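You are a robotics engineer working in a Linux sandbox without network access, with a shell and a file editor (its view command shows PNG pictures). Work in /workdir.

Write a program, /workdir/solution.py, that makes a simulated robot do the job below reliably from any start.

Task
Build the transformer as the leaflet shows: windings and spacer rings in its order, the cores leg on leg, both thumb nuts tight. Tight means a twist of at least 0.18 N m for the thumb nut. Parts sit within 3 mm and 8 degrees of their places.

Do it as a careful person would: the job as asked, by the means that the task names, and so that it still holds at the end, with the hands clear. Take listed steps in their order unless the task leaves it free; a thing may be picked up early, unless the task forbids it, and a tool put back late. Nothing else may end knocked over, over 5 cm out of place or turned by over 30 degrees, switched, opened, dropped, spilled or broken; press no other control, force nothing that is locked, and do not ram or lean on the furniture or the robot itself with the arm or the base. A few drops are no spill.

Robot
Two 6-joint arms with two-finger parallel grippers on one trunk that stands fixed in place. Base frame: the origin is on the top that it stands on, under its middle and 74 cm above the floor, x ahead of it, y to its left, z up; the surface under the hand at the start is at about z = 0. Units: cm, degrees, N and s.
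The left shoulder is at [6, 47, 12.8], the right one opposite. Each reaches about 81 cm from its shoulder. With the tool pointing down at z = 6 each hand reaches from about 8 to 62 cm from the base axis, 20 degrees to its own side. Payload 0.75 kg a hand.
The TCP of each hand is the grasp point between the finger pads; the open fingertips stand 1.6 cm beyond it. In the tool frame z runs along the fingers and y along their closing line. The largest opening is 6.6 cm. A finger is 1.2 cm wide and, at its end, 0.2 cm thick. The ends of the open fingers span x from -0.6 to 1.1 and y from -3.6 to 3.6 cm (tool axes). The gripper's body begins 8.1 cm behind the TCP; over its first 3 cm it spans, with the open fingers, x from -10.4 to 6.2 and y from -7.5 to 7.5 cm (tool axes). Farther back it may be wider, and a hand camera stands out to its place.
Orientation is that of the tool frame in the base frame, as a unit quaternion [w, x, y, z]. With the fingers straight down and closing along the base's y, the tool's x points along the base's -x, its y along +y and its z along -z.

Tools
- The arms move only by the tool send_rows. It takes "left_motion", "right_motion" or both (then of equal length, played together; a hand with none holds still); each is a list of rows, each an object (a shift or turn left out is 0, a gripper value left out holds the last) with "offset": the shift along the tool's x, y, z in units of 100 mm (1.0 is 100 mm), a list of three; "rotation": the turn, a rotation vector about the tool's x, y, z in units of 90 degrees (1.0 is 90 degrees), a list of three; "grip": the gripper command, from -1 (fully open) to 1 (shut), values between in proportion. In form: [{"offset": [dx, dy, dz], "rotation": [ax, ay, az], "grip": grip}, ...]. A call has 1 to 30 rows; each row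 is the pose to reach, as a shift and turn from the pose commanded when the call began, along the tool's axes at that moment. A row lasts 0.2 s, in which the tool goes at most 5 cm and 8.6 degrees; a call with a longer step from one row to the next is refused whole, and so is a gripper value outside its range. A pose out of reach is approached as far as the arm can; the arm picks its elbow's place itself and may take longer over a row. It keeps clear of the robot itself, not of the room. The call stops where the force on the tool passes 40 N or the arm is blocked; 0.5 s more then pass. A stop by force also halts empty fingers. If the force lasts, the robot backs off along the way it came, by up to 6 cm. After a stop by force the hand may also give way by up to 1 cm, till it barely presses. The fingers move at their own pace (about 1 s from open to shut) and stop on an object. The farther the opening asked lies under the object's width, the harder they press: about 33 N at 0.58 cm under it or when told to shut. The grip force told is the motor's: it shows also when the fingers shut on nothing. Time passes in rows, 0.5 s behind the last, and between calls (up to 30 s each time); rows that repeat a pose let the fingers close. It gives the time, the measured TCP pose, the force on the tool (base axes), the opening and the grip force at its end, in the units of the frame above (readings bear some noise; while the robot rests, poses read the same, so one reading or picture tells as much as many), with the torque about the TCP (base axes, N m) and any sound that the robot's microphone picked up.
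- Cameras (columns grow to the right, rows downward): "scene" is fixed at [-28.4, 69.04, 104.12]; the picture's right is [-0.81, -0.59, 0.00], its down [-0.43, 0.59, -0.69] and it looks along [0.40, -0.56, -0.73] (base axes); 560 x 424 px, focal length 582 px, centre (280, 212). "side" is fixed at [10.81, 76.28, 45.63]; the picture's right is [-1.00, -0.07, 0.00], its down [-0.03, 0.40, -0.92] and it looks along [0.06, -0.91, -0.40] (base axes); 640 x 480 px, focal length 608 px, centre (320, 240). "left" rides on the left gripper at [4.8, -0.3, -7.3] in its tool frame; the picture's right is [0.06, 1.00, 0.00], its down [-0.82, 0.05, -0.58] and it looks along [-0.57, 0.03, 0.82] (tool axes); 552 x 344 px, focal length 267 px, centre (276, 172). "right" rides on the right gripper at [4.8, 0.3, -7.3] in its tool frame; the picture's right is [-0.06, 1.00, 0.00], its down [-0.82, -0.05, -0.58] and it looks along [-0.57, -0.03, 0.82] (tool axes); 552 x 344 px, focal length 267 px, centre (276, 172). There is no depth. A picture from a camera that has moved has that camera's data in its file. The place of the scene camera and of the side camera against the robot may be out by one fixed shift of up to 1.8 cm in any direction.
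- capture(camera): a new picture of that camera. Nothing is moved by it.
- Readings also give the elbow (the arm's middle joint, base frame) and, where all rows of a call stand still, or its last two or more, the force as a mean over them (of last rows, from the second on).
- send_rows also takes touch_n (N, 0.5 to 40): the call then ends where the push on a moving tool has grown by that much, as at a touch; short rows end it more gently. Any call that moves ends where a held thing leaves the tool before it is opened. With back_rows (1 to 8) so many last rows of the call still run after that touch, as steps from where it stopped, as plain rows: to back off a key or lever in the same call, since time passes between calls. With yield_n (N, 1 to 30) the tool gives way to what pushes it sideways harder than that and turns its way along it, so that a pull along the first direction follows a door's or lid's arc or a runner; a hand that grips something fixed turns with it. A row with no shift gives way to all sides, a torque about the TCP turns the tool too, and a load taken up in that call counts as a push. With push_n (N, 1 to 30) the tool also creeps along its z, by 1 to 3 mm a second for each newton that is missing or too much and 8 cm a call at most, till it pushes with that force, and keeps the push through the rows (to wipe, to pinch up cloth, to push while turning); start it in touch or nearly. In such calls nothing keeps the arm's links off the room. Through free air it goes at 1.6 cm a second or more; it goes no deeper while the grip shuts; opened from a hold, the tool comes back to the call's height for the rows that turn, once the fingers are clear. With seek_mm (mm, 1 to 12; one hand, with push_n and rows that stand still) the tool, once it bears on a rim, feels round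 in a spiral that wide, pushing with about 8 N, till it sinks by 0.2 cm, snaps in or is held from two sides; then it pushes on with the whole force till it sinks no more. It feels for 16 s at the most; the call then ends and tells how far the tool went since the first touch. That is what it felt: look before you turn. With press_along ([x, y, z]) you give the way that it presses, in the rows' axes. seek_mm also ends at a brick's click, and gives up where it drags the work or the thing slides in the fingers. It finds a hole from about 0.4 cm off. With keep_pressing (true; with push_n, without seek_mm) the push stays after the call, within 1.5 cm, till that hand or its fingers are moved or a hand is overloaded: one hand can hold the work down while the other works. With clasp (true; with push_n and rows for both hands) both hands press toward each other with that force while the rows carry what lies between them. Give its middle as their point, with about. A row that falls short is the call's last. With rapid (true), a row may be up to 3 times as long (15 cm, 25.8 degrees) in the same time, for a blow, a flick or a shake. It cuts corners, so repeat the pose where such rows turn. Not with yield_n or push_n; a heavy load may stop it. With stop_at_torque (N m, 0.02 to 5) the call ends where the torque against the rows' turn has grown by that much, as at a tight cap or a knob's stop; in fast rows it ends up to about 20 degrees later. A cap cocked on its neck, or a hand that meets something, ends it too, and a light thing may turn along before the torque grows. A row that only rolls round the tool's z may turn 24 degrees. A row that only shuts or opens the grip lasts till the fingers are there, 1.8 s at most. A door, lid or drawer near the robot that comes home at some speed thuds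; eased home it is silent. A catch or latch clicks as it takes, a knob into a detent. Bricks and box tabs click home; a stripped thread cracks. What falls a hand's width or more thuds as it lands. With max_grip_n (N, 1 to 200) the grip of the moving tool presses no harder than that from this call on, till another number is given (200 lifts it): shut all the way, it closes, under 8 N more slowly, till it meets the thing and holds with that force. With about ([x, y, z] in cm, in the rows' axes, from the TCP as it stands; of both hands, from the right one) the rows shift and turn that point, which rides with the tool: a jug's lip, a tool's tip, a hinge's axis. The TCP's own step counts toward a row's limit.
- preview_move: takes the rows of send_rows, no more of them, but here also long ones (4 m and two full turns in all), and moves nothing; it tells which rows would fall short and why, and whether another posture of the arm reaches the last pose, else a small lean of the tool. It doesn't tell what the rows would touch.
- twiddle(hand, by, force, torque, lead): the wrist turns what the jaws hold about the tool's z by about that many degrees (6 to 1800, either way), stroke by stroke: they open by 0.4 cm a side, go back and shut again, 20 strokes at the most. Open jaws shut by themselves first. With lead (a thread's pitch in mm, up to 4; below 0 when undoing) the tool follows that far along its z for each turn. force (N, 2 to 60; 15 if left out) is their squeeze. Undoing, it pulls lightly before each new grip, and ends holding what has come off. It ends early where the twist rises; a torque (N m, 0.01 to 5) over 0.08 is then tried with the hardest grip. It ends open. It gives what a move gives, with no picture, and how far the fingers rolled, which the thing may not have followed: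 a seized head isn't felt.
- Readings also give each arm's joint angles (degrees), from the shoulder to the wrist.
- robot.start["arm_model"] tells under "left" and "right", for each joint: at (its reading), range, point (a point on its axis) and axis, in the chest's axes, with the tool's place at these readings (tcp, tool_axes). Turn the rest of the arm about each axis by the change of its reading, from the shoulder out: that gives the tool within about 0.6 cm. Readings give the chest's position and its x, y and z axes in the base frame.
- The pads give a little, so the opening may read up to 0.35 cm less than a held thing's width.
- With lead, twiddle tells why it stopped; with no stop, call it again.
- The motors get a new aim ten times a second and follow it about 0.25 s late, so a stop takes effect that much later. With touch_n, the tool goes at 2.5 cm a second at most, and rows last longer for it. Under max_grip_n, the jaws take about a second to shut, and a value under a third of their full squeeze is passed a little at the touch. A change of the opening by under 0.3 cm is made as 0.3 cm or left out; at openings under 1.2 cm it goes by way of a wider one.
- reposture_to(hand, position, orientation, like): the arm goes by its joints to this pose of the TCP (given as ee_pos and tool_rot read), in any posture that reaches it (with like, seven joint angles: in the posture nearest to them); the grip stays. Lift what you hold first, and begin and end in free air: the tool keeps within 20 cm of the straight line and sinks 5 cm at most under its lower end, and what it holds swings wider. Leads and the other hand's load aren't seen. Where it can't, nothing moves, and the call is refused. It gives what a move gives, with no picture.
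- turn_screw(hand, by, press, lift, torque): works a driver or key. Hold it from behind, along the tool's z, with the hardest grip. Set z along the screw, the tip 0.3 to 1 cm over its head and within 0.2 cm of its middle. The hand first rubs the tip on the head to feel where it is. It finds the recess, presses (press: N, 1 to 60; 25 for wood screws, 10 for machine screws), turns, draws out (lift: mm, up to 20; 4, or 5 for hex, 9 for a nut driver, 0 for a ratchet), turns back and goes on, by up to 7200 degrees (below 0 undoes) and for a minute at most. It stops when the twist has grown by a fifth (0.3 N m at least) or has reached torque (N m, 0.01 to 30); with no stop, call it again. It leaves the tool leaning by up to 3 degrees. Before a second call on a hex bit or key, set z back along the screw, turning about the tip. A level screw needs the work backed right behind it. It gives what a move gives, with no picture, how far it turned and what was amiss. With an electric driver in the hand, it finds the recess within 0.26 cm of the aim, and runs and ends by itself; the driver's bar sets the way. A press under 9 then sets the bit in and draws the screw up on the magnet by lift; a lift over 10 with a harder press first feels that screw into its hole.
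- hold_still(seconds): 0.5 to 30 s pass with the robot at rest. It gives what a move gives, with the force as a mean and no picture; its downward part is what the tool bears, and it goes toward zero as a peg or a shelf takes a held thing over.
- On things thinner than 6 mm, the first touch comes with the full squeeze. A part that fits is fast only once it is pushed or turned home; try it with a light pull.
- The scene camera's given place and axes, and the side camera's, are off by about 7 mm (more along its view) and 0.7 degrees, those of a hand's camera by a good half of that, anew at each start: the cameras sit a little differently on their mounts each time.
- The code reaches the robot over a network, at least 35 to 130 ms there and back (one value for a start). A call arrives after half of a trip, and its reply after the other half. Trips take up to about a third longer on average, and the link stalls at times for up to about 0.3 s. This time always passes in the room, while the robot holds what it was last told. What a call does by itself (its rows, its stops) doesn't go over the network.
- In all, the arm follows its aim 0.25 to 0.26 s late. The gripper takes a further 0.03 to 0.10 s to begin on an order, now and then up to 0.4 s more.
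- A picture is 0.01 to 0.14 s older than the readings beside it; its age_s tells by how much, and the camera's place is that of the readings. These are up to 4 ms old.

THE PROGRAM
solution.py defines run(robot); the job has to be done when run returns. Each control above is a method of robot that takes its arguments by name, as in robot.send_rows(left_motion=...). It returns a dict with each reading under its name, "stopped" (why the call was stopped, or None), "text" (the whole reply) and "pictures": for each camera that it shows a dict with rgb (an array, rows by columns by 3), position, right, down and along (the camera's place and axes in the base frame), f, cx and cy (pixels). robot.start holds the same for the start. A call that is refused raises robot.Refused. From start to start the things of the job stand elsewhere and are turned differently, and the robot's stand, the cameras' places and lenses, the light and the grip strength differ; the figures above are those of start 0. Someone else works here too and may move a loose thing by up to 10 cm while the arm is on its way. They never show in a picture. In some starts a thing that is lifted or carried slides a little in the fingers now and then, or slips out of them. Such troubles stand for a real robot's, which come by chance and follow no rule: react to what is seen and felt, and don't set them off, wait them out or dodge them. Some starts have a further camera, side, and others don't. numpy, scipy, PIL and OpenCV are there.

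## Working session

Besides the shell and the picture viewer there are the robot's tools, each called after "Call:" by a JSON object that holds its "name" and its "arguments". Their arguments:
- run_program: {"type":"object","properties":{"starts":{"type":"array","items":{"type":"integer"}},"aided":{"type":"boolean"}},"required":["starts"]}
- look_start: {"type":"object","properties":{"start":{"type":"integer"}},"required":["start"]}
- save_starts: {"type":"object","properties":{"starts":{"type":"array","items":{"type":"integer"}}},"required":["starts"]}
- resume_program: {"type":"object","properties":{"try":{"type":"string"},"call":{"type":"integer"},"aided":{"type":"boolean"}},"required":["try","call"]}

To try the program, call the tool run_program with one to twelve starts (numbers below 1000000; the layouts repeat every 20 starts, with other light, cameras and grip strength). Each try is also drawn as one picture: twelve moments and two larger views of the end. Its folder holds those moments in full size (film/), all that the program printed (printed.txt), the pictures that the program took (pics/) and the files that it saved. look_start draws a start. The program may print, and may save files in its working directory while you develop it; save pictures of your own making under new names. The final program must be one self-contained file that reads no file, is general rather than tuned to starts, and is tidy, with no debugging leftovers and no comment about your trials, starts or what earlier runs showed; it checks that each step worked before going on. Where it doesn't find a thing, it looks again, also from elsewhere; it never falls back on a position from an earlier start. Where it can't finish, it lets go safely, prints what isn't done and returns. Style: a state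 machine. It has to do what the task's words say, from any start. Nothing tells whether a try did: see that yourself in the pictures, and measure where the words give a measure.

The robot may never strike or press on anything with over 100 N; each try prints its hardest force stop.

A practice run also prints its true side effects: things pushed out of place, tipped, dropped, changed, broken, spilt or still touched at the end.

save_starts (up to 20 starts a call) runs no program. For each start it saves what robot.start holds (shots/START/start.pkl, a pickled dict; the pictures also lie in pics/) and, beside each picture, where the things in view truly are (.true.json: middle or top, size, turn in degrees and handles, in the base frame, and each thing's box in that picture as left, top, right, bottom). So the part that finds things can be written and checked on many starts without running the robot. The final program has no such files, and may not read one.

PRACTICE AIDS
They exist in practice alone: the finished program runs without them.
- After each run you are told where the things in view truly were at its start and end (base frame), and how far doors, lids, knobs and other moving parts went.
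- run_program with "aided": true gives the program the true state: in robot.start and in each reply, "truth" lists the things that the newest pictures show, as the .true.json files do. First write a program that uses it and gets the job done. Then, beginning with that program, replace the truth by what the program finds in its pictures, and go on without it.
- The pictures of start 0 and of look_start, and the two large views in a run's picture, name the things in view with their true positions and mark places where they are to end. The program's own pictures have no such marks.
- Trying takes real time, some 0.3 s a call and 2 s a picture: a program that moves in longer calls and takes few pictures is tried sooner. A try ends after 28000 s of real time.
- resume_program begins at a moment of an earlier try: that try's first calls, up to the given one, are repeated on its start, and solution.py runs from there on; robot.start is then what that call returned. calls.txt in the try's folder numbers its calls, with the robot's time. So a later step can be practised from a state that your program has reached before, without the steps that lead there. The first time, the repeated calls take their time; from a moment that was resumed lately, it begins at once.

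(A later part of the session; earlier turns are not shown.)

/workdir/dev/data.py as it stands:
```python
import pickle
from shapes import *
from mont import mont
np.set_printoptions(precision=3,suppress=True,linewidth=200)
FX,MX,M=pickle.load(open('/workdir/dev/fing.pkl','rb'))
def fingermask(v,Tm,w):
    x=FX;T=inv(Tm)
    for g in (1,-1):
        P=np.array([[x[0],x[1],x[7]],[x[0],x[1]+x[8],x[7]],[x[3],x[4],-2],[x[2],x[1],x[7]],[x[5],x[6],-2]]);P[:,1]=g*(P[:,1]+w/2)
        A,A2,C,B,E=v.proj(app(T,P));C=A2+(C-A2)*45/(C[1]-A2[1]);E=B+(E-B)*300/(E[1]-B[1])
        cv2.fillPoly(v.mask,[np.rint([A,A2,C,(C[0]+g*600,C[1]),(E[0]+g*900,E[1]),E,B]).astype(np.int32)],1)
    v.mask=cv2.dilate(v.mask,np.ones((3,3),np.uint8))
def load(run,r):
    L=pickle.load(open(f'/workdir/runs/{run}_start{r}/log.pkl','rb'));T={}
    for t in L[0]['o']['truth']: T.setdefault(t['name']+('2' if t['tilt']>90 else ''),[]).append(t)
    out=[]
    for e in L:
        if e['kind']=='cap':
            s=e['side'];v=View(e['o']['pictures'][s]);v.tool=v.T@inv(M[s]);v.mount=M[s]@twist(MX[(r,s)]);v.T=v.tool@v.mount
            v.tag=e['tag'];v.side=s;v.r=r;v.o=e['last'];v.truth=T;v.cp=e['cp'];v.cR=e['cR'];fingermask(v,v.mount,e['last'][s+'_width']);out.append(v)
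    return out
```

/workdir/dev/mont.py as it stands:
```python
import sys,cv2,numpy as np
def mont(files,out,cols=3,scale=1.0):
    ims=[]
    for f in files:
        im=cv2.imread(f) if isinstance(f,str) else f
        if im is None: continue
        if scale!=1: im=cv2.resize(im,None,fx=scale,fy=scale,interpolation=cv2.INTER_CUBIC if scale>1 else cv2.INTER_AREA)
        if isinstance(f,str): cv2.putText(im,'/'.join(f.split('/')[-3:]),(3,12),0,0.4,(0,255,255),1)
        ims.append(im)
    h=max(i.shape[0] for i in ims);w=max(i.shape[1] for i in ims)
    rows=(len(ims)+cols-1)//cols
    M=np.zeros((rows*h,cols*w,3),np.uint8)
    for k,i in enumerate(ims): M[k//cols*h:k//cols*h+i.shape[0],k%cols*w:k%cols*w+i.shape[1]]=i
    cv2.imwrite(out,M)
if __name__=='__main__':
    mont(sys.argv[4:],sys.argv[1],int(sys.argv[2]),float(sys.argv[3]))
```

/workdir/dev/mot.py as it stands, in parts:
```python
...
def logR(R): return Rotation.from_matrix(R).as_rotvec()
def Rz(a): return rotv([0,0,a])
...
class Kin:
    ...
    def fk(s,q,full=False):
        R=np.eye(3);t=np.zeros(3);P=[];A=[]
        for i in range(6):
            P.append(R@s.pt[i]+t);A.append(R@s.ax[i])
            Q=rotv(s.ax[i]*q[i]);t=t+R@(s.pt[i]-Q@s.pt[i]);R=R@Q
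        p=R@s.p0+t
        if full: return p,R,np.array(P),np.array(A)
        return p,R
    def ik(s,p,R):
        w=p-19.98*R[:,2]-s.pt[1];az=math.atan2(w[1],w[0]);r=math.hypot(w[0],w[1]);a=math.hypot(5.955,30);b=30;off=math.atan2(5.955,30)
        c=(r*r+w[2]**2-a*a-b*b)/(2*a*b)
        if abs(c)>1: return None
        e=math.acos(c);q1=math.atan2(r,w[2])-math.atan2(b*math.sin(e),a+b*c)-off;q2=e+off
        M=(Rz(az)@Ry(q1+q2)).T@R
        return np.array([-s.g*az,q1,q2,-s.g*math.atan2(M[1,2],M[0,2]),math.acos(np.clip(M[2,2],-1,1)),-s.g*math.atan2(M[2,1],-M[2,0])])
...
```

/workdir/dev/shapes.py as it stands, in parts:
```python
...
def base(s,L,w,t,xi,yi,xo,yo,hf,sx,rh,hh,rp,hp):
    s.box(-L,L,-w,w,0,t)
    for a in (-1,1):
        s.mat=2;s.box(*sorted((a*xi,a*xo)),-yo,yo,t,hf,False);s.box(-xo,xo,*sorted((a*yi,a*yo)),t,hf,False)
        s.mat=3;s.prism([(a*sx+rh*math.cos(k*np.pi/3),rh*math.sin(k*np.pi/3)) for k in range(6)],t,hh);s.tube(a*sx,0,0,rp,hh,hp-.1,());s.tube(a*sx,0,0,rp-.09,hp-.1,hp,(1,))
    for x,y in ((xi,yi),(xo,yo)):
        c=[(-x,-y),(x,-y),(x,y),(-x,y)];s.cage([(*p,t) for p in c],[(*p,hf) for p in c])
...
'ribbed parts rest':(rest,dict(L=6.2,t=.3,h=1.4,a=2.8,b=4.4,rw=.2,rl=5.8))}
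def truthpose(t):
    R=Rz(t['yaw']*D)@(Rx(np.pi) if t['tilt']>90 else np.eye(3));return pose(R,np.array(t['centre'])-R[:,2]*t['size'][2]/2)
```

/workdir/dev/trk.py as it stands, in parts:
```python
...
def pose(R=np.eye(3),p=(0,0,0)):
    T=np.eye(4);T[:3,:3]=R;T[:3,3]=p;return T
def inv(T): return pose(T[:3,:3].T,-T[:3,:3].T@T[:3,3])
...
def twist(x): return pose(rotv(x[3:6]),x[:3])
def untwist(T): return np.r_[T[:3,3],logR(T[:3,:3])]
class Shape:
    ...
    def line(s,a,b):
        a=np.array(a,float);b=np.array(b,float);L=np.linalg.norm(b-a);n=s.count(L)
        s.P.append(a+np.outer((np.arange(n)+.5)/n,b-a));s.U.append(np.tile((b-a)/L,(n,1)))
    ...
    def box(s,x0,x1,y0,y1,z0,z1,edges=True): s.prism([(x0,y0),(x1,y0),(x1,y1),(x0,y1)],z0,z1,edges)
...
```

View /workdir/dev/a.png

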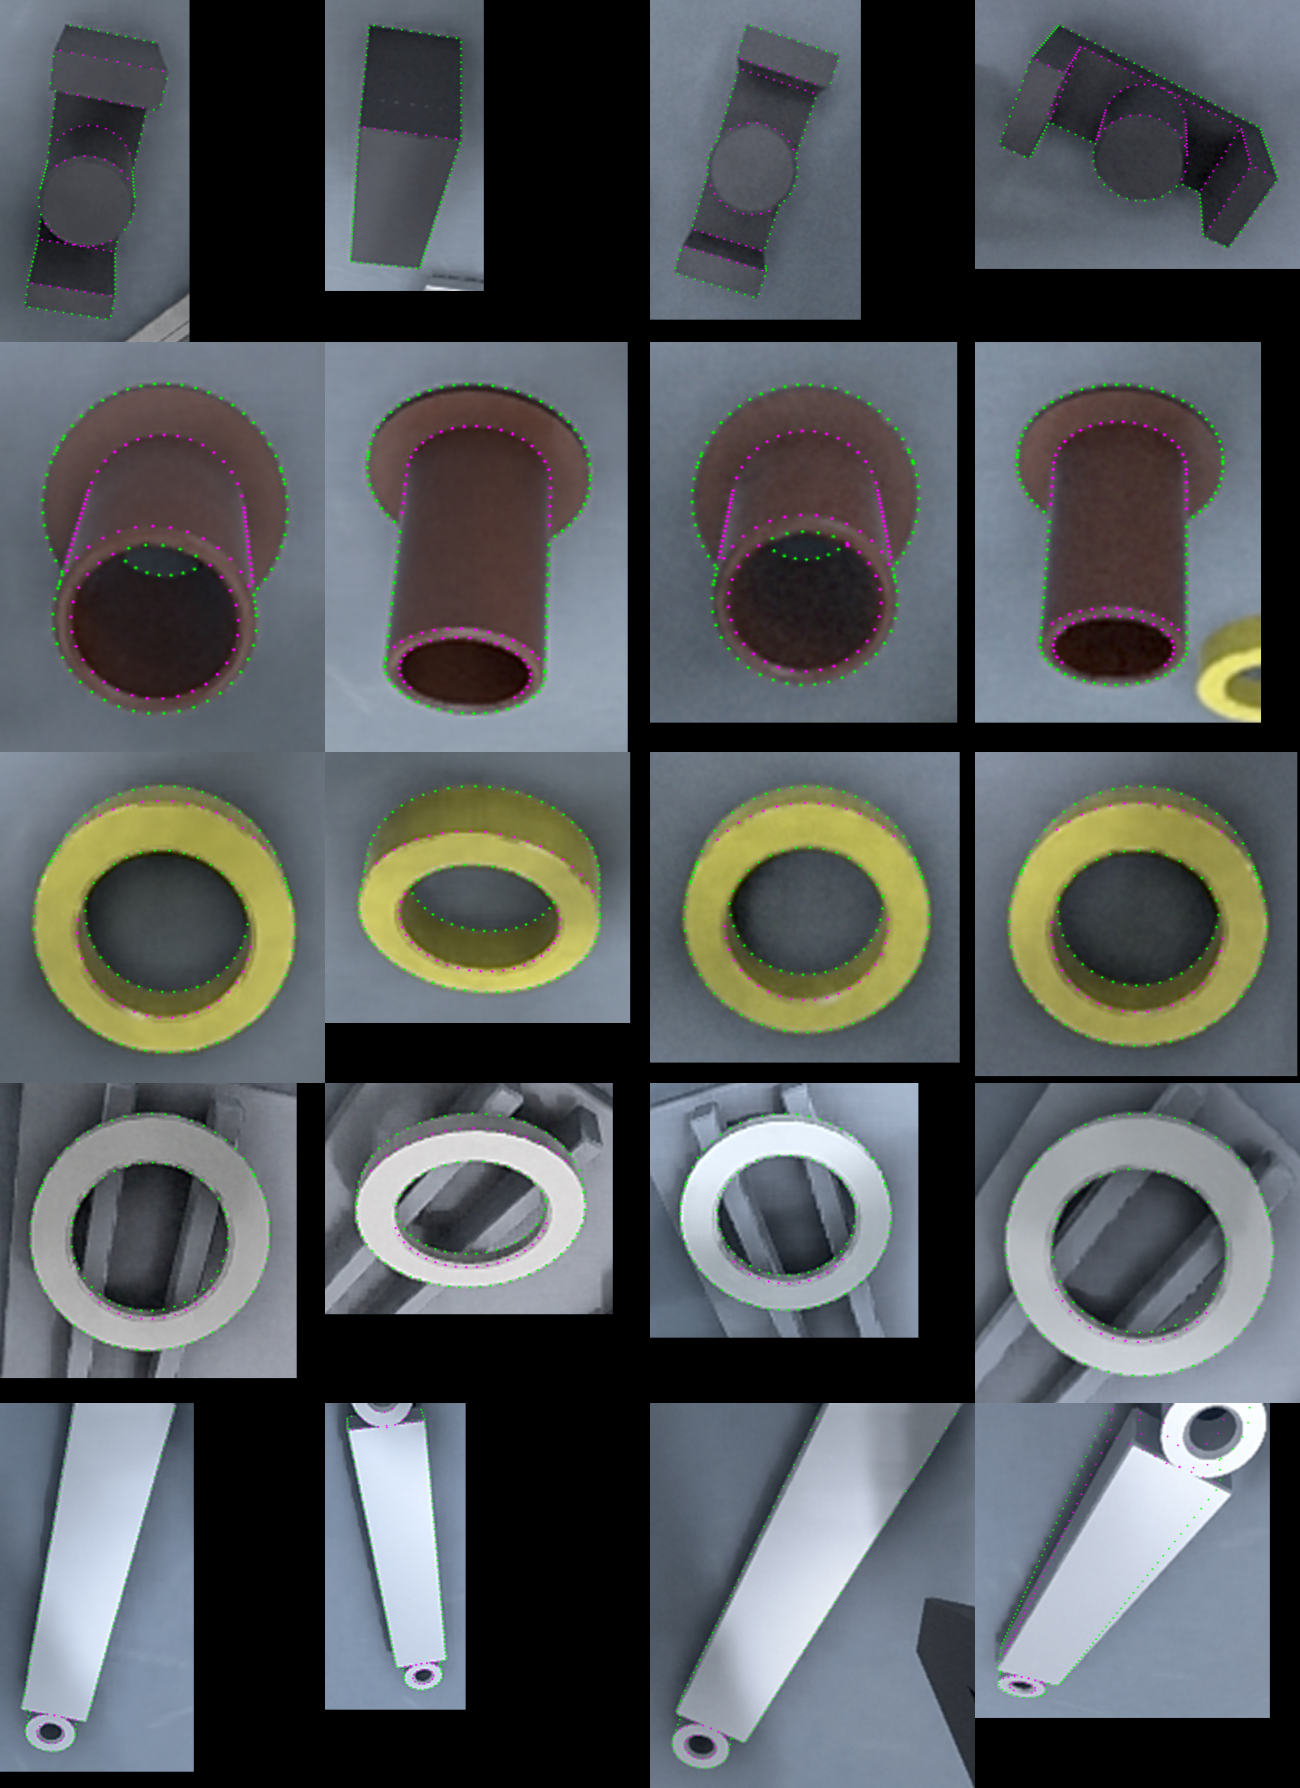

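```bash
cd /workdir/dev
python3 - <<'E'
s=open('shapes.py').read()
a=s.index("G={");b=s.index("def truthpose")
s=s[:a]+'''G={'transformer base':(base,dict(L=7.17,w=4.165,t=.8,xi=3.075,yi=1.18,xo=3.425,yo=1.52,hf=1.3,sx=5.,rh=.577,hh=7.08,rp=.29,hp=8.78)),
'ferrite core':(core,dict(L=3.,w=1.097,h=3.08,t=.8,xi=2.275,r=1.078,hc=2.96)),
'coil former':(former,dict(ri=1.125,ro=1.36,h=4.4,rf=2.1,tf=.17)),
'taped winding':(ring,dict(ri=1.41,ro=2.1,h=1.02)),'copper winding':(ring,dict(ri=1.41,ro=2.1,h=1.3)),'red winding':(ring,dict(ri=1.41,ro=2.1,h=.7)),'spacer ring':(ring,dict(ri=1.42,ro=2.1,h=.35)),
'thumb nut':(ring,dict(ri=.33,ro=1.3,h=1.2)),
'clamp bar':(bar,dict(L=4.27,w=.98,h=.9,sx=5.,ri=.42,ro=.76,z0=.0,z1=.9)),
'ribbed parts rest':(rest,dict(L=6.2,t=.3,h=1.4,a=2.8,b=4.4,rw=.2,rl=5.8))}
'''+s[b:]
s=s.replace("s.box(-L,L,-w,w,0,t)\n    for a in (-1,1):\n        s.mat=2","s.box(-L,L,-w,w,t-.01,t,False);c=[(-L,-w,t),(L,-w,t),(L,w,t),(-L,w,t)];[s.line(c[i-1],c[i]) for i in range(4)]\n    for a in (-1,1):\n        s.mat=2")
open('shapes.py','w').write(s)
E
export OMP_NUM_THREADS=1 OPENBLAS_NUM_THREADS=1; python3 geo.py 'transformer base' L,t 3; cat > kerr.py <<'E'
from data import *
from mot import Kin,J
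F=pickle.load(open('fit_transformer_base.pkl','rb'))
np.set_printoptions(precision=2,suppress=True,linewidth=200)
for r,s,tag,tool,mount,X,H,sup,o,t in F:
    if r==10: continue
    true=truthpose(t)@inv(X)@inv(mount);k=Kin(s);q=k.ik(tool[:3,3],tool[:3,:3]);qt=k.ik(true[:3,3],true[:3,:3])
    print(r,s[0],(q/D).round(0),'dp',true[:3,3]-tool[:3,3],'dR',logR(true[:3,:3]@tool[:3,:3].T)/D,'dq',(qt-q)/D)
print(np.sqrt(np.diag(np.linalg.inv(H)))*[1,1,1,1/D,1/D,1/D])
E
python3 kerr.py
```

```text
51 0.953163529148891
transformer base {'L': 7.17, 'w': 4.163, 't': 0.8, 'xi': 3.078, 'yi': 1.185, 'xo': 3.426, 'yo': 1.522, 'hf': 1.308, 'sx': 5.002, 'rh': 0.577, 'hh': 7.091, 'rp': 0.289, 'hp': 8.785} [0.001 0.002 0.001 0.002 0.001 0.004 0.002 0.001 0.006 0.002 0.006] sup 0.98 rms 0.16
2 r [69. 14. 84. -0. 82.  0.] dp [ 0.13 -0.11  0.18] dR [-0.9  -0.66 -2.37] dq [ 0.23  0.27 -0.73 -0.96  1.09  2.71]
2 r [ 69.  -7. 120.  -0.  41.  -0.] dp [ 0.03 -0.02  0.1 ] dR [-0.61  0.56 -1.75] dq [ 0.24  0.27 -0.73 -0.82  1.24  2.53]
2 r [ 64.  19.  76.  -0.  84. -65.] dp [ 0.17 -0.13  0.2 ] dR [-1.21 -0.44 -2.49] dq [ 0.13  0.54 -1.2  -0.92  1.59  2.69]
2 r [74. 19. 76. -0. 84. 65.] dp [ 0.1  -0.08  0.19] dR [-0.69 -0.88 -2.39] dq [ 0.31  0.19 -0.65 -1.04  0.92  2.78]
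2 r [ 57.   4. 107.  16.  55. -49.] dp [-0.01 -0.13  0.11] dR [-1.33  0.65 -1.65] dq [ 0.21  0.27 -0.85 -1.05  1.51  2.75]
2 r [ 81.   4. 107. -17.  55.  50.] dp [0.14 0.05 0.22] dR [ 0.08 -0.35 -2.19] dq [ 0.28  0.25 -0.69 -0.97  1.01  2.7 ]
2 r [  65.   28.   65.   -0.   86. -123.] dp [ 0.13 -0.13  0.17] dR [-1.09 -0.65 -2.57] dq [ 0.23  0.45 -1.06 -1.04  1.37  2.83]
2 r [ 72.  28.  65.  -1.  86. 124.] dp [ 0.09 -0.13  0.2 ] dR [-0.73 -0.91 -2.4 ] dq [ 0.29  0.14 -0.59 -1.09  0.93  2.74]
2 r [ 69.  35.  55.  -0. 105.   0.] dp [ 0.07 -0.16  0.25] dR [-1.06 -1.33 -2.51] dq [ 0.22  0.19 -0.69 -0.9   1.06  2.79]
2 r [69.  9. 79. -0. 93.  0.] dp [ 0.1  -0.15  0.24] dR [-1.   -0.79 -2.6 ] dq [ 0.3   0.3  -0.84 -1.04  1.24  2.84]
2 l [71. 25. 69. -0. 87.  0.] dp [-0.23 -0.09 -0.06] dR [-0.98  0.91 -0.27] dq [-0.19 -0.44  0.82  1.19 -0.99 -0.54]
2 l [ 71.   3. 111.  -1.  43.   0.] dp [-0.11  0.08 -0.02] dR [-0.88  0.49  0.02] dq [-0.26 -0.47  0.83  1.17 -1.03 -0.77]
2 l [75. 30. 59. -0. 91. 64.] dp [-0.22 -0.12 -0.06] dR [-0.93  0.77 -0.3 ] dq [-0.11 -0.46  0.89  0.99 -1.13 -0.4 ]
2 l [ 66.  31.  59.  -0.  91. -64.] dp [-0.16 -0.1  -0.05] dR [-0.82  0.84 -0.38] dq [-0.22 -0.29  0.58  1.1  -0.7  -0.6 ]
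2 l [ 81.  13.  96. -16.  58.  47.] dp [-0.25  0.09 -0.15] dR [-0.68  0.89 -0.34] dq [-0.17 -0.51  0.97  1.09 -1.17 -0.61]
2 l [ 60.  13.  96.  15.  58. -47.] dp [-0.06 -0.02  0.07] dR [-1.01  0.41  0.31] dq [-0.28 -0.43  0.72  1.13 -0.86 -0.57]
2 l [ 74.  42.  42.  -0.  96. 123.] dp [-0.16 -0.15 -0.05] dR [-0.95  0.59 -0.49] dq [-0.1  -0.6   1.2   0.83 -1.34 -0.5 ]
2 l [  68.   42.   42.   -0.   96. -123.] dp [-0.1  -0.15 -0.02] dR [-0.67  0.67 -0.57] dq [-0.16 -0.1   0.23  0.87 -0.49 -0.64]
2 l [71. 20. 64. -1. 97.  0.] dp [-0.2  -0.1  -0.03] dR [-1.02  1.01 -0.51] dq [-0.28 -0.46  0.76  1.28 -0.93 -0.66]
9 r [67. 30. 58. -0. 91. -0.] dp [-0.68  0.77  0.31] dR [ 3.54  0.64 -4.7 ] dq [ 0.33 -1.56  2.1   1.83 -3.62  5.01]
9 r [ 67.   7. 105.   0.  44.  -0.] dp [-0.58  0.65  0.71] dR [ 4.05  2.08 -4.93] dq [ 0.68 -1.15  1.    1.1  -2.83  5.74]
9 r [ 63.  37.  46.  -0.  97. -64.] dp [-0.55  0.74  0.44] dR [ 3.37  0.48 -4.64] dq [ 0.2  -1.72  2.25  1.84 -3.39  4.99]
9 r [71. 37. 46. -0. 96. 64.] dp [-0.73  0.79  0.37] dR [ 3.51  0.84 -4.45] dq [ 0.35 -1.68  2.32  1.79 -3.74  4.95]
9 r [ 57.  17.  89.  15.  60. -46.] dp [-0.32  0.64  0.72] dR [ 3.07  1.34 -5.59] dq [ 0.33 -1.41  1.46  1.7  -3.15  4.97]
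9 r [ 76.  16.  89. -15.  60.  45.] dp [-0.89  0.73  0.43] dR [ 4.33  2.18 -4.14] dq [ 0.57 -0.89  0.75  1.52 -2.56  5.24]
9 r [ 67.  23.  56.  -0. 100.   0.] dp [-0.74  0.75  0.32] dR [ 3.48  0.62 -4.45] dq [ 0.45 -1.54  1.87  1.75 -3.38  5.18]
9 l [63. 17. 80.  0. 83. -0.] dp [-0.36 -0.09  0.09] dR [-0.91  1.16 -2.17] dq [-0.17 -0.36  0.37  1.44 -0.24 -2.53]
9 l [ 63.  -4. 118.   0.  42.  -0.] dp [-0.23 -0.09  0.12] dR [-0.32  0.02 -1.6 ] dq [-0.06 -0.26  0.12  1.22 -0.1  -2.35]
9 l [68. 22. 72.  0. 86. 64.] dp [-0.38 -0.03  0.11] dR [-0.86  1.14 -2.17] dq [-0.14 -0.5   0.59  1.36 -0.42 -2.43]
9 l [ 59.  22.  73.   0.  86. -65.] dp [-0.31 -0.06  0.14] dR [-0.78  1.21 -2.38] dq [-0.25 -0.26  0.16  1.4   0.11 -2.74]
9 l [ 74.   6. 105. -15.  57.  48.] dp [-0.35 -0.02  0.  ] dR [ 0.08  0.66 -1.83] dq [-0.01 -0.27  0.22  1.2  -0.2  -2.34]
9 l [ 52.   6. 105.  16.  56. -49.] dp [-0.21 -0.09  0.24] dR [-1.08 -0.07 -1.67] dq [-0.18 -0.46  0.36  1.32 -0.2  -2.52]
9 l [ 66.  31.  61.   0.  88. 123.] dp [-0.32 -0.1   0.09] dR [-0.66  0.91 -2.17] dq [-0.04 -0.28  0.3   1.07 -0.22 -2.27]
9 l [  60.   32.   61.    0.   88. -124.] dp [-0.29 -0.03  0.1 ] dR [-0.69  1.12 -2.32] dq [-0.2  -0.3   0.33  1.27 -0.02 -2.59]
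9 l [ 63.  38.  50.   0. 108.  -1.] dp [-0.34 -0.01  0.09] dR [-1.28  1.8  -2.27] dq [-0.24 -0.7   1.04  1.51 -0.61 -2.56]
9 l [63. 12. 76.  0. 95. -0.] dp [-0.42 -0.11  0.12] dR [-0.88  1.21 -2.44] dq [-0.07 -0.32  0.23  1.38 -0.1  -2.46]
[0.01 0.01 0.03 0.17 0.13 0.09]
```

```bash
cd /workdir/dev; export OMP_NUM_THREADS=1 OPENBLAS_NUM_THREADS=1; (for n in 'ferrite core:L' 'coil former:h' 'taped winding:ro'; do python3 geo.py "${n%:*}" ${n#*:} >/dev/null; done &  for n in 'red winding:ro' 'spacer ring:ro' 'thumb nut:ro' ; do python3 geo.py "${n%:*}" ${n#*:} >/dev/null; done; wait); cat > kfit.py <<'E'
from data import *
from mot import Kin,J
import glob
from scipy.optimize import least_squares
F=[f for n in glob.glob('fit_*.pkl') if 'bar' not in n for f in pickle.load(open(n,'rb')) if f[7]>.85]
np.set_printoptions(precision=2,suppress=True,linewidth=200)
def grav(k,q):
    p,R,P,A=k.fk(q,True);C=[(P[1]+P[2])/2,(P[2]+P[4])/2,P[4]+R[:,2]*9];m=[.8,.9,1.]
    t=lambda j,i0:sum(np.cross(C[i]-P[j],[0,0,-m[i]])@A[j] for i in range(i0,3))/100*9.81
    return np.array([0,t(1,0),t(2,1),t(3,2),t(4,2),0])
for use in ('off','off+flex','off+flex+mount','off+flex+mount+base'):
  print(use)
  for r in (2,9,10):
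    Fs=[f for f in F if f[0]==r];objs=sorted({f[2] for f in Fs});K={s:Kin(s) for s in('left','right')}
    Q=[K[f[1]].ik(f[3][:3,3],f[3][:3,:3]) for f in Fs];Gv=[grav(K[f[1]],q) for f,q in zip(Fs,Q)]
    sg=np.r_[np.array([1,2,2,3,3,3])*D,np.array([1e-4,.5,.5,1,1,1e-4])*D*(1 if 'flex' in use else 1e-3),np.array([.1,.1,.1,.4*D,.4*D,.4*D])*(1 if 'mount' in use else 1e-3),np.array([.3,.3,.3,.3*D,.3*D,.3*D])*(1 if 'base' in use else 1e-3)]
    def errs(z):
        out=[]
        for f,q,g in zip(Fs,Q,Gv):
            th=z[:24] if f[1]=='left' else z[24:48];th=th*sg;o=z[48+3*objs.index(f[2]):][:3]
            p,R=K[f[1]].fk(q+th[:6]+th[6:12]*g);S=pose(p=K[f[1]].pt[0]);cam=S@twist(th[18:24])@inv(S)@pose(R,p)@twist(th[12:18])@f[4]
            T=truthpose(f[9]);T=pose(Rz(o[2]*.5*D)@T[:3,:3],T[:3,3]+[o[0]*.04,o[1]*.04,0])
            out.append(untwist(inv(f[5])@inv(cam)@T))
        return np.array(out)
    Ls=[np.linalg.cholesky(np.linalg.inv(np.linalg.inv(f[6]+np.diag([1e-2]*6))+np.diag(np.array([.04]*3+[.15*D]*3)**2))).T for f in Fs]
    res=lambda z:np.r_[z,np.concatenate([L@e for L,e in zip(Ls,errs(z))])]
    z=least_squares(res,np.zeros(48+3*len(objs)),loss='soft_l1',f_scale=2,max_nfev=8).x;E=errs(z)*[1,1,1,1/D,1/D,1/D];b=np.array([f[2]=='transformer base' for f in Fs])
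    print(r,'base rms',np.sqrt((E[b]**2).mean(0)),'others',np.sqrt((E[~b,:3]**2).mean(0)))
    if 'mount' in use and 'base' not in use:
        for th in (z[:24]*sg,z[24:48]*sg): print('   off',th[:6]/D,'flex',th[7:11]/D,'mount',th[12:15],th[15:18]/D)
        print('   ',{o[:7]+o[-1]:E[[f[2]==o for f in Fs],:3].mean(0).round(2).tolist() for o in objs})
E
time python3 kfit.py
```

```text
off
2 base rms [0.05 0.04 0.07 0.15 0.14 0.1 ] others [0.05 0.06 0.14]
9 base rms [0.09 0.07 0.07 0.18 0.22 0.41] others [0.11 0.09 0.12]
10 base rms [0.08 0.09 0.07 0.93 0.26 0.23] others [0.18 0.18 0.26]
off+flex
2 base rms [0.05 0.04 0.05 0.13 0.15 0.09] others [0.05 0.07 0.1 ]
9 base rms [0.07 0.18 0.08 0.42 0.61 2.11] others [0.13 0.18 0.11]
10 base rms [0.05 0.05 0.06 0.11 0.16 0.14] others [0.14 0.15 0.25]
off+flex+mount
2 base rms [0.04 0.03 0.05 0.13 0.1  0.08] others [0.04 0.06 0.1 ]
   off [-0.3  -0.7   0.7   1.14 -0.96 -0.74] flex [0.03 0.02 0.09 0.12] mount [ 0.01 -0.   -0.03] [0.13 0.07 0.01]
   off [ 0.29  0.92 -0.6  -1.1   1.28  2.73] flex [-0.06 -0.1   0.03  0.18] mount [0.   0.02 0.01] [-0.1   0.06  0.05]
    {'coil for': [0.06, 0.02, 0.08], 'ferritee': [0.03, -0.06, 0.05], 'ferrite2': [0.01, 0.02, -0.02], 'red wing': [0.02, -0.03, -0.01], 'spacer g': [-0.02, 0.07, -0.02], 'taped wg': [0.04, 0.0, -0.04], 'thumb nt': [0.11, -0.25, 0.48], 'transfoe': [0.02, -0.02, 0.0]}
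9 base rms [0.07 0.18 0.08 0.41 0.61 2.1 ] others [0.13 0.18 0.11]
   off [ 0.09 -0.27 -0.08  1.1   0.19 -1.98] flex [ 0.02 -0.01  0.01  0.02] mount [ 0. -0. -0.] [0.02 0.01 0.04]
   off [ 0.16 -0.17  0.06  2.06 -1.44  1.43] flex [-0.03 -0.04  0.01 -0.04] mount [0. 0. 0.] [-0.01 -0.02  0.03]
    {'coil for': [0.11, -0.07, 0.08], 'ferritee': [-0.0, 0.05, 0.0], 'ferrite2': [-0.17, -0.08, -0.11], 'red wing': [0.18, -0.21, -0.07], 'spacer g': [-0.01, -0.31, 0.0], 'taped wg': [0.03, 0.03, -0.03], 'transfoe': [0.0, -0.1, 0.0]}
10 base rms [0.05 0.05 0.06 0.11 0.15 0.12] others [0.14 0.15 0.25]
   off [-0.63 -1.3   0.88  3.41 -1.62 -0.51] flex [ 0.04  0.01  0.03 -0.04] mount [ 0.01 -0.   -0.01] [ 0.05 -0.03  0.01]
   off [ 2.54  0.73 -0.3  -6.32 -0.03 -0.92] flex [-0.02 -0.08 -0.04  0.13] mount [-0.01  0.04 -0.  ] [ 0.    0.04 -0.02]
    {'ferritee': [0.14, 0.08, -0.04], 'ferrite2': [0.09, 0.22, -0.17], 'red wing': [-0.05, 0.0, 0.03], 'spacer g': [-0.11, -0.01, 0.01], 'taped wg': [0.07, 0.0, -0.05], 'thumb nt': [-0.26, 0.2, 0.65], 'transfoe': [0.02, -0.02, 0.0]}
off+flex+mount+base
2 base rms [0.03 0.03 0.04 0.12 0.1  0.08] others [0.03 0.06 0.09]
9 base rms [0.07 0.19 0.08 0.41 0.63 2.1 ] others [0.13 0.17 0.1 ]
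10 base rms [0.06 0.06 0.06 0.38 0.12 0.19] others [0.1  0.11 0.22]
real	0m55.304s
user	0m54.432s
sys	0m0.071s
```

```bash
cd /workdir
mkdir -p src; cat > src/a_geom.py <<'E'
import itertools
import math

import cv2
import numpy as np
from scipy.spatial.transform import Rotation

DEG = math.pi / 180
DOWN = np.diag([-1.0, 1.0, -1.0])
UP = np.array([0.0, 0.0, 1.0])


# ---------------------------------------------------------------- rigid motions

def rot(v):
    angle = math.sqrt(v[0] ** 2 + v[1] ** 2 + v[2] ** 2)
    if angle < 1e-12:
        return np.eye(3)
    k = np.array([[0, -v[2], v[1]], [v[2], 0, -v[0]], [-v[1], v[0], 0]]) / angle
    return np.eye(3) + math.sin(angle) * k + (1 - math.cos(angle)) * k @ k


def rot_x(a):
    return rot([a, 0, 0])


def rot_y(a):
    return rot([0, a, 0])


def rot_z(a):
    return rot([0, 0, a])


def rotvec(R):
    return Rotation.from_matrix(R).as_rotvec()


def pose(R=None, p=(0, 0, 0)):
    T = np.eye(4)
    if R is not None:
        T[:3, :3] = R
    T[:3, 3] = p
    return T


def inv(T):
    return pose(T[:3, :3].T, -T[:3, :3].T @ T[:3, 3])


def apply(T, points):
    return np.asarray(points) @ T[:3, :3].T + T[:3, 3]


def twist(x):
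    return pose(rot(x[3:6]), x[:3])


def untwist(T):
    return np.r_[T[:3, 3], rotvec(T[:3, :3])]


def shifted(T, by):
    return pose(T[:3, :3], T[:3, 3] + by)


def at_height(T, z):
    return pose(T[:3, :3], (T[0, 3], T[1, 3], z))


def yaw_of(T):
    return math.atan2(-T[0, 1], T[1, 1])


def wrap(angle, period=2 * math.pi):
    return (angle + period / 2) % period - period / 2


def lean(T):
    return math.acos(min(1.0, abs(T[2, 2])))


def flat(v):
    return math.hypot(v[0], v[1])


def apart(A, B):
    return flat(A[:3, 3] - B[:3, 3])


def info(*sigmas):
    """Information matrix of a pose from three spreads in cm and three in degrees."""
    return np.diag((np.array(sigmas, float) * [1, 1, 1, DEG, DEG, DEG]) ** -2)


def hand_pose(p, yaw=0.0, pitch=0.0):
    return pose(rot_z(yaw) @ DOWN @ rot_y(pitch), p)


class Trouble(Exception):
    """A step did not work out; the state machine decides what to do about it."""


E
cat > src/b_arm.py <<'E'
# ---------------------------------------------------------------- the arms

JOINTS = [0, 1, 3, 4, 5, 6]
UPPER, OFFSET, FORE, HAND = 30.0, 5.955, 30.0, 19.98
SUBSETS = [np.array(s) for s in itertools.product((False, True), repeat=6)][1:]


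class Chain:
    """Nominal kinematics of one arm."""

    def __init__(self, model, chest):
        self.sign = -np.sign(model['axis'][0][2])
        self.shoulder = np.array(model['point'][1]) + np.round(chest, 1)
        limits = np.array(model['range'])[JOINTS] * DEG
        self.low, self.high = limits[:, 0], limits[:, 1]
        wrist = [OFFSET, 0, UPPER + FORE]
        self.points = self.shoulder + np.array(
            [[0, 0, 0], [0, 0, 0], [OFFSET, 0, UPPER], wrist, wrist, wrist])
        self.axes = np.array([[0, 0, -self.sign], [0, 1, 0], [0, 1, 0],
                              [0, 0, -self.sign], [0, 1, 0], [0, 0, -self.sign]], float)

    def links(self, q):
        R, t, points, axes = np.eye(3), np.zeros(3), [], []
        for point, axis, angle in zip(self.points, self.axes, q):
            points.append(R @ point + t)
            axes.append(R @ axis)
            turn = rot(axis * angle)
            t = t + R @ (point - turn @ point)
            R = R @ turn
        return pose(R, points[5] + HAND * R[:, 2]), np.array(points), np.array(axes)

    def forward(self, q):
        return self.links(q)[0]

    def jacobian(self, q, point):
        _, points, axes = self.links(q)
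        return np.vstack([np.cross(axes, point - points).T, axes.T])

    def weights(self, q):
        """Rough gravity torque on each joint, N m."""
        T, points, axes = self.links(q)
        masses = [(points[1] + points[2]) / 2, (points[2] + points[4]) / 2, points[4] + 9 * T[:3, 2]]
        torque = np.zeros(6)
        for joint, first in ((1, 0), (2, 1), (3, 2), (4, 2)):
            arm = sum(m - points[joint] for m in masses[first:])
            torque[joint] = 0.09 * (arm[0] * axes[joint, 1] - arm[1] * axes[joint, 0])
        return torque

    def inverse(self, T):
        wrist = T[:3, 3] - HAND * T[:3, 2] - self.shoulder
        azimuth, radius = math.atan2(wrist[1], wrist[0]), flat(wrist)
        upper, bend = math.hypot(OFFSET, UPPER), math.atan2(OFFSET, UPPER)
        cosine = (wrist @ wrist - upper ** 2 - FORE ** 2) / (2 * upper * FORE)
        elbow = math.acos(max(-1.0, min(1.0, cosine)))
        lift = (math.atan2(radius, wrist[2]) - bend
                - math.atan2(FORE * math.sin(elbow), upper + FORE * math.cos(elbow)))
        M = (rot_z(azimuth) @ rot_y(lift + elbow + bend)).T @ T[:3, :3]
        return np.array([-self.sign * azimuth, lift, elbow + bend,
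                         -self.sign * math.atan2(M[1, 2], M[0, 2]),
                         math.acos(max(-1.0, min(1.0, M[2, 2]))),
                         -self.sign * math.atan2(M[2, 1], -M[2, 0])])

    def allows(self, q, elbow=30 * DEG, margin=8 * DEG):
        return bool((q > self.low + margin).all() and (q < self.high - margin).all()
                    and elbow < q[2] < 160 * DEG and q[4] > 15 * DEG and abs(q[3]) < 80 * DEG)


class Arm:
    """One arm. Poses are true tool poses: the readings corrected by the calibration.

    A joint only follows once its command leads it by enough to beat its friction.
    That lead is learnt for each joint and direction and added to every command.
    """

    SCATTER = np.array([0.08, 0.15, 0.12, 0.08, 0.1, 0.1]) * DEG

    def __init__(self, robot, side):
        self.robot, self.side = robot, side
        self.chain = Chain(robot.start['arm_model'][side], robot.start['chest position'])
        self.errors = np.zeros(10)
        self.lead = np.array([[-0.25, -1.5, -1.0, -0.3, -0.3, -0.25], [0.25, 1.0, 0.3, 0.3, 0.4, 0.25]]) * DEG
        self.read(robot.start)
        self.command = self.reading.copy()
        self.mount = np.eye(4)

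    def read(self, reply):
        w, x, y, z = reply[self.side + '_tool_rot']
        self.reply = reply
        self.width = reply[self.side + '_width']
        self.note(pose(Rotation.from_quat([x, y, z, w]).as_matrix(), reply[self.side + '_ee_pos']))

    def note(self, reading):
        self.reading, self.q = reading, self.chain.inverse(reading)

    def correction(self, q):
        return self.errors[:6] + np.r_[0, self.errors[6:], 0] * self.chain.weights(q)

    def true_pose(self, q):
        return self.chain.forward(q + self.correction(q))

    @property
    def tool(self):
        return self.true_pose(self.q)

    def joints_for(self, T):
        q = self.chain.inverse(T)
        return q - self.correction(q)

    def reaches(self, T, **limits):
        return (self.chain.allows(self.chain.inverse(T), **{**limits, 'margin': 0})
                and self.chain.allows(self.joints_for(T), **limits))

    def rows_to(self, targets):
        rows = []
        for T in targets:
            step = untwist(inv(self.command) @ T)
            rows.append({'offset': (step[:3] / 10).tolist(), 'rotation': (step[3:] / (90 * DEG)).tolist()})
        return rows

    def take(self, reply, command):
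        """Books a reply; tells whether the move ran to its end."""
        self.read(reply)
        lost = untwist(inv(command) @ self.reading)
        cut = bool(reply['stopped']) or 'out of reach' in reply['text']
        astray = np.linalg.norm(lost[:3]) > 5 or np.linalg.norm(lost[3:]) > 10 * DEG
        self.command = self.reading.copy() if cut or astray else command
        log_move(self, reply, cut, astray)  #DEV
        return not cut

    def send(self, commands, grip=None, **options):
        """Plays joint commands as rows, split where a step would be too long."""
        targets, last = [], self.command
        for q in commands:
            T = self.chain.forward(q)
            step = untwist(inv(last) @ T)
            parts = max(1, math.ceil(np.linalg.norm(step[:3]) / 4.8), math.ceil(np.linalg.norm(step[3:]) / (8.3 * DEG)))
            targets += [last @ twist(step * k / parts) for k in range(1, parts + 1)]
            last = T
        for first in range(0, len(targets), 30):
            chunk = targets[first:first + 30]
            rows = self.rows_to(chunk)
            if grip is not None:
                rows[0]['grip'] = grip
            if not self.take(self.robot.send_rows(**{self.side + '_motion': rows}, **options), chunk[-1]):
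                return False
        return True

    def play(self, path, learn=True, rest=1, **options):
        """Follows a path of joint angles, each joint with the lead of its direction."""
        start, commands = self.q, []
        lead, heading = self.lead.mean(0), np.zeros(6)
        for before, q in zip([start] + path, path):
            heading = np.where(np.abs(q - before) > 1e-5, np.sign(q - before), heading)
            lead = np.where(heading > 0, self.lead[1], np.where(heading < 0, self.lead[0], lead))
            commands.append(q + lead)
        if not self.send(commands + commands[-1:] * rest, **options):
            return False
        if learn:
            for j in np.flatnonzero(heading):
                side, shown = int(heading[j] > 0), commands[-1][j] - self.q[j]
                if len(path) > 1 or (self.q[j] - start[j]) * heading[j] > 0.03 * DEG:
                    self.lead[side, j] += 0.7 * (shown - self.lead[side, j])
                else:
                    self.lead[side, j] += heading[j] * min(abs(path[-1][j] - start[j]) + 0.03 * DEG, 0.3 * DEG)
                if self.lead[1, j] < self.lead[0, j] + 0.2 * DEG:
                    self.lead[1 - side, j] = self.lead[side, j] - heading[j] * 0.2 * DEG
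        return True

    def line(self, start, goal, step):
        """Joint path along a straight line; the wrist rolls the way that its range allows."""
        first, last = self.joints_for(start), self.joints_for(goal)
        turn = yaw_of(goal) - yaw_of(start)
        rolled = self.chain.sign * ((last[5] - first[5]) - (last[0] - first[0]))
        turn = rolled + wrap(turn - rolled)
        tilt = rotvec((rot_z(turn) @ start[:3, :3]).T @ goal[:3, :3])
        way = goal[:3, 3] - start[:3, 3]
        count = max(1, math.ceil(np.linalg.norm(way) / step),
                    math.ceil((abs(turn) + np.linalg.norm(tilt)) / (7.5 * DEG)))
        return [self.joints_for(pose(rot_z(turn * s) @ start[:3, :3] @ rot(tilt * s), start[:3, 3] + way * s))
                for s in np.arange(1, count + 1) / count]

    def move(self, *goals, step=3.0, **options):
        path = []
        for start, goal in zip((self.tool,) + goals, goals):
            path += self.line(start, goal, step)
        if not self.play(path, **options):
            raise Trouble('the %s arm was stopped on its way' % self.side)

    def miss(self, goal, point):
        tool = self.tool
        return np.r_[apply(goal, point) - apply(tool, point), rotvec(goal[:3, :3] @ tool[:3, :3].T)]

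    def settle(self, goal, point=(0, 0, 1.5), side=0.04, height=0.12, tilt=1.0, yaw=0.6, tries=8):
        """Brings a point of the tool onto its goal, each time with the joints that do it best."""
        scale = 1 / np.array([side, side, height, tilt * DEG, tilt * DEG, yaw * DEG])
        for attempt in range(tries + 1):
            error = self.miss(goal, point) * scale
            if max(flat(error), abs(error[2]), flat(error[3:]), abs(error[5])) < 1:
                return True
            if attempt == tries:
                return False
            J = self.chain.jacobian(self.q + self.correction(self.q), apply(self.tool, point)) * scale[:, None]
            best, change = np.inf, np.zeros(6)
            for used in SUBSETS:
                A = J[:, used]
                dq = np.linalg.solve(A.T @ A + 1e-3 * np.eye(used.sum()), A.T @ error)
                cost = np.sum((error - A @ dq) ** 2) + np.sum((A * self.SCATTER[used]) ** 2)
                if cost < best:
                    best, change = cost, np.zeros(6)
                    change[used] = dq
            if not self.play([self.q + change]):
                raise Trouble('the %s arm was stopped while settling' % self.side)

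    def grip(self, opening, force=None):
        """Sets the fingers to an opening in cm; the arm holds still."""
        row = {'grip': float(np.clip(1 - opening / 3.3, -1, 1))}
        options = {'max_grip_n': force} if force else {}
        self.take(self.robot.send_rows(**{self.side + '_motion': [row] * 3}, **options), self.command)


E
cat > src/z_dev.py <<'E'
import pickle, time, os
LOG = []
np.set_printoptions(precision=2, suppress=True, linewidth=200)
def say(*a):
    with open('log.txt', 'a') as f: print(*a, file=f)
def log_move(arm, reply, cut, astray):
    if cut or astray: say('   !', arm.side, 'astray' if astray else '', [l for l in reply['text'].split('\n') if 'reach' in l or 'stopped' in l])
def save_log():
    pickle.dump(LOG, open('log.pkl', 'wb'))
E
cat src/a_geom.py src/b_arm.py src/z_dev.py > solution.py; cat >> solution.py <<'E'
def run(robot):
    L=Arm(robot,'left');R=Arm(robot,'right')
    L.move(hand_pose([22,40,25]));R.move(hand_pose([22,-40,25]))
    rng=np.random.default_rng(0)
    for A,p in ((L,[30,15]),(L,[25,-4]),(R,[25,-20]),(R,[22,5])):
        A.move(hand_pose(p+[16]))
        for rep in range(2):
            G=hand_pose(p+[15],.5)
            for z in (14,13,12.5,12,11.5,10.5):
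                G=shifted(at_height(G,z),np.r_[rng.normal(0,.05,2),0])
                A.move(G,step=.5);E=[A.miss(G,(0,0,1.5))]
                for i in range(8):
                    if A.settle(G,tries=0):break
                    A.settle(G,tries=1);E.append(A.miss(G,(0,0,1.5)))
                say(A.side,p,z,'first',E[0][:3],E[0][3:]/DEG,'lat',np.array([flat(e) for e in E]),'z %.2f'%E[-1][2])
            say(A.lead/DEG)
            A.move(hand_pose(p+[18]))
        A.move(hand_pose([22,40*A.chain.sign,25]))
E
```

```text
(no output)
```

Call:
{"name": "run_program", "arguments": {"starts": [4]}}

```text
start 4: the program crashed; ended at 5 s after 2 calls; force stops 0; side effects: none; picture: runs/008_start4/film.png
truly, at the start (base frame, cm): 
truly, at the end (base frame, cm): 
Traceback (most recent call last):
  File "solution.py", line 335, in run
    L.move(hand_pose([22,40,25]));R.move(hand_pose([22,-40,25]))
                                  ~~~~~~^^^^^^^^^^^^^^^^^^^^^^^^
  File "solution.py", line 290, in move
    raise Trouble('the %s arm was stopped on its way' % self.side)
<run_path>.Trouble: the right arm was stopped on its way
```

```bash
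cd /workdir; cat runs/008*/log.txt
```

```text
   ! right astray ['stopped in row 10 (right hand): the arm was blocked; the commanded pose is now the measured one']
```

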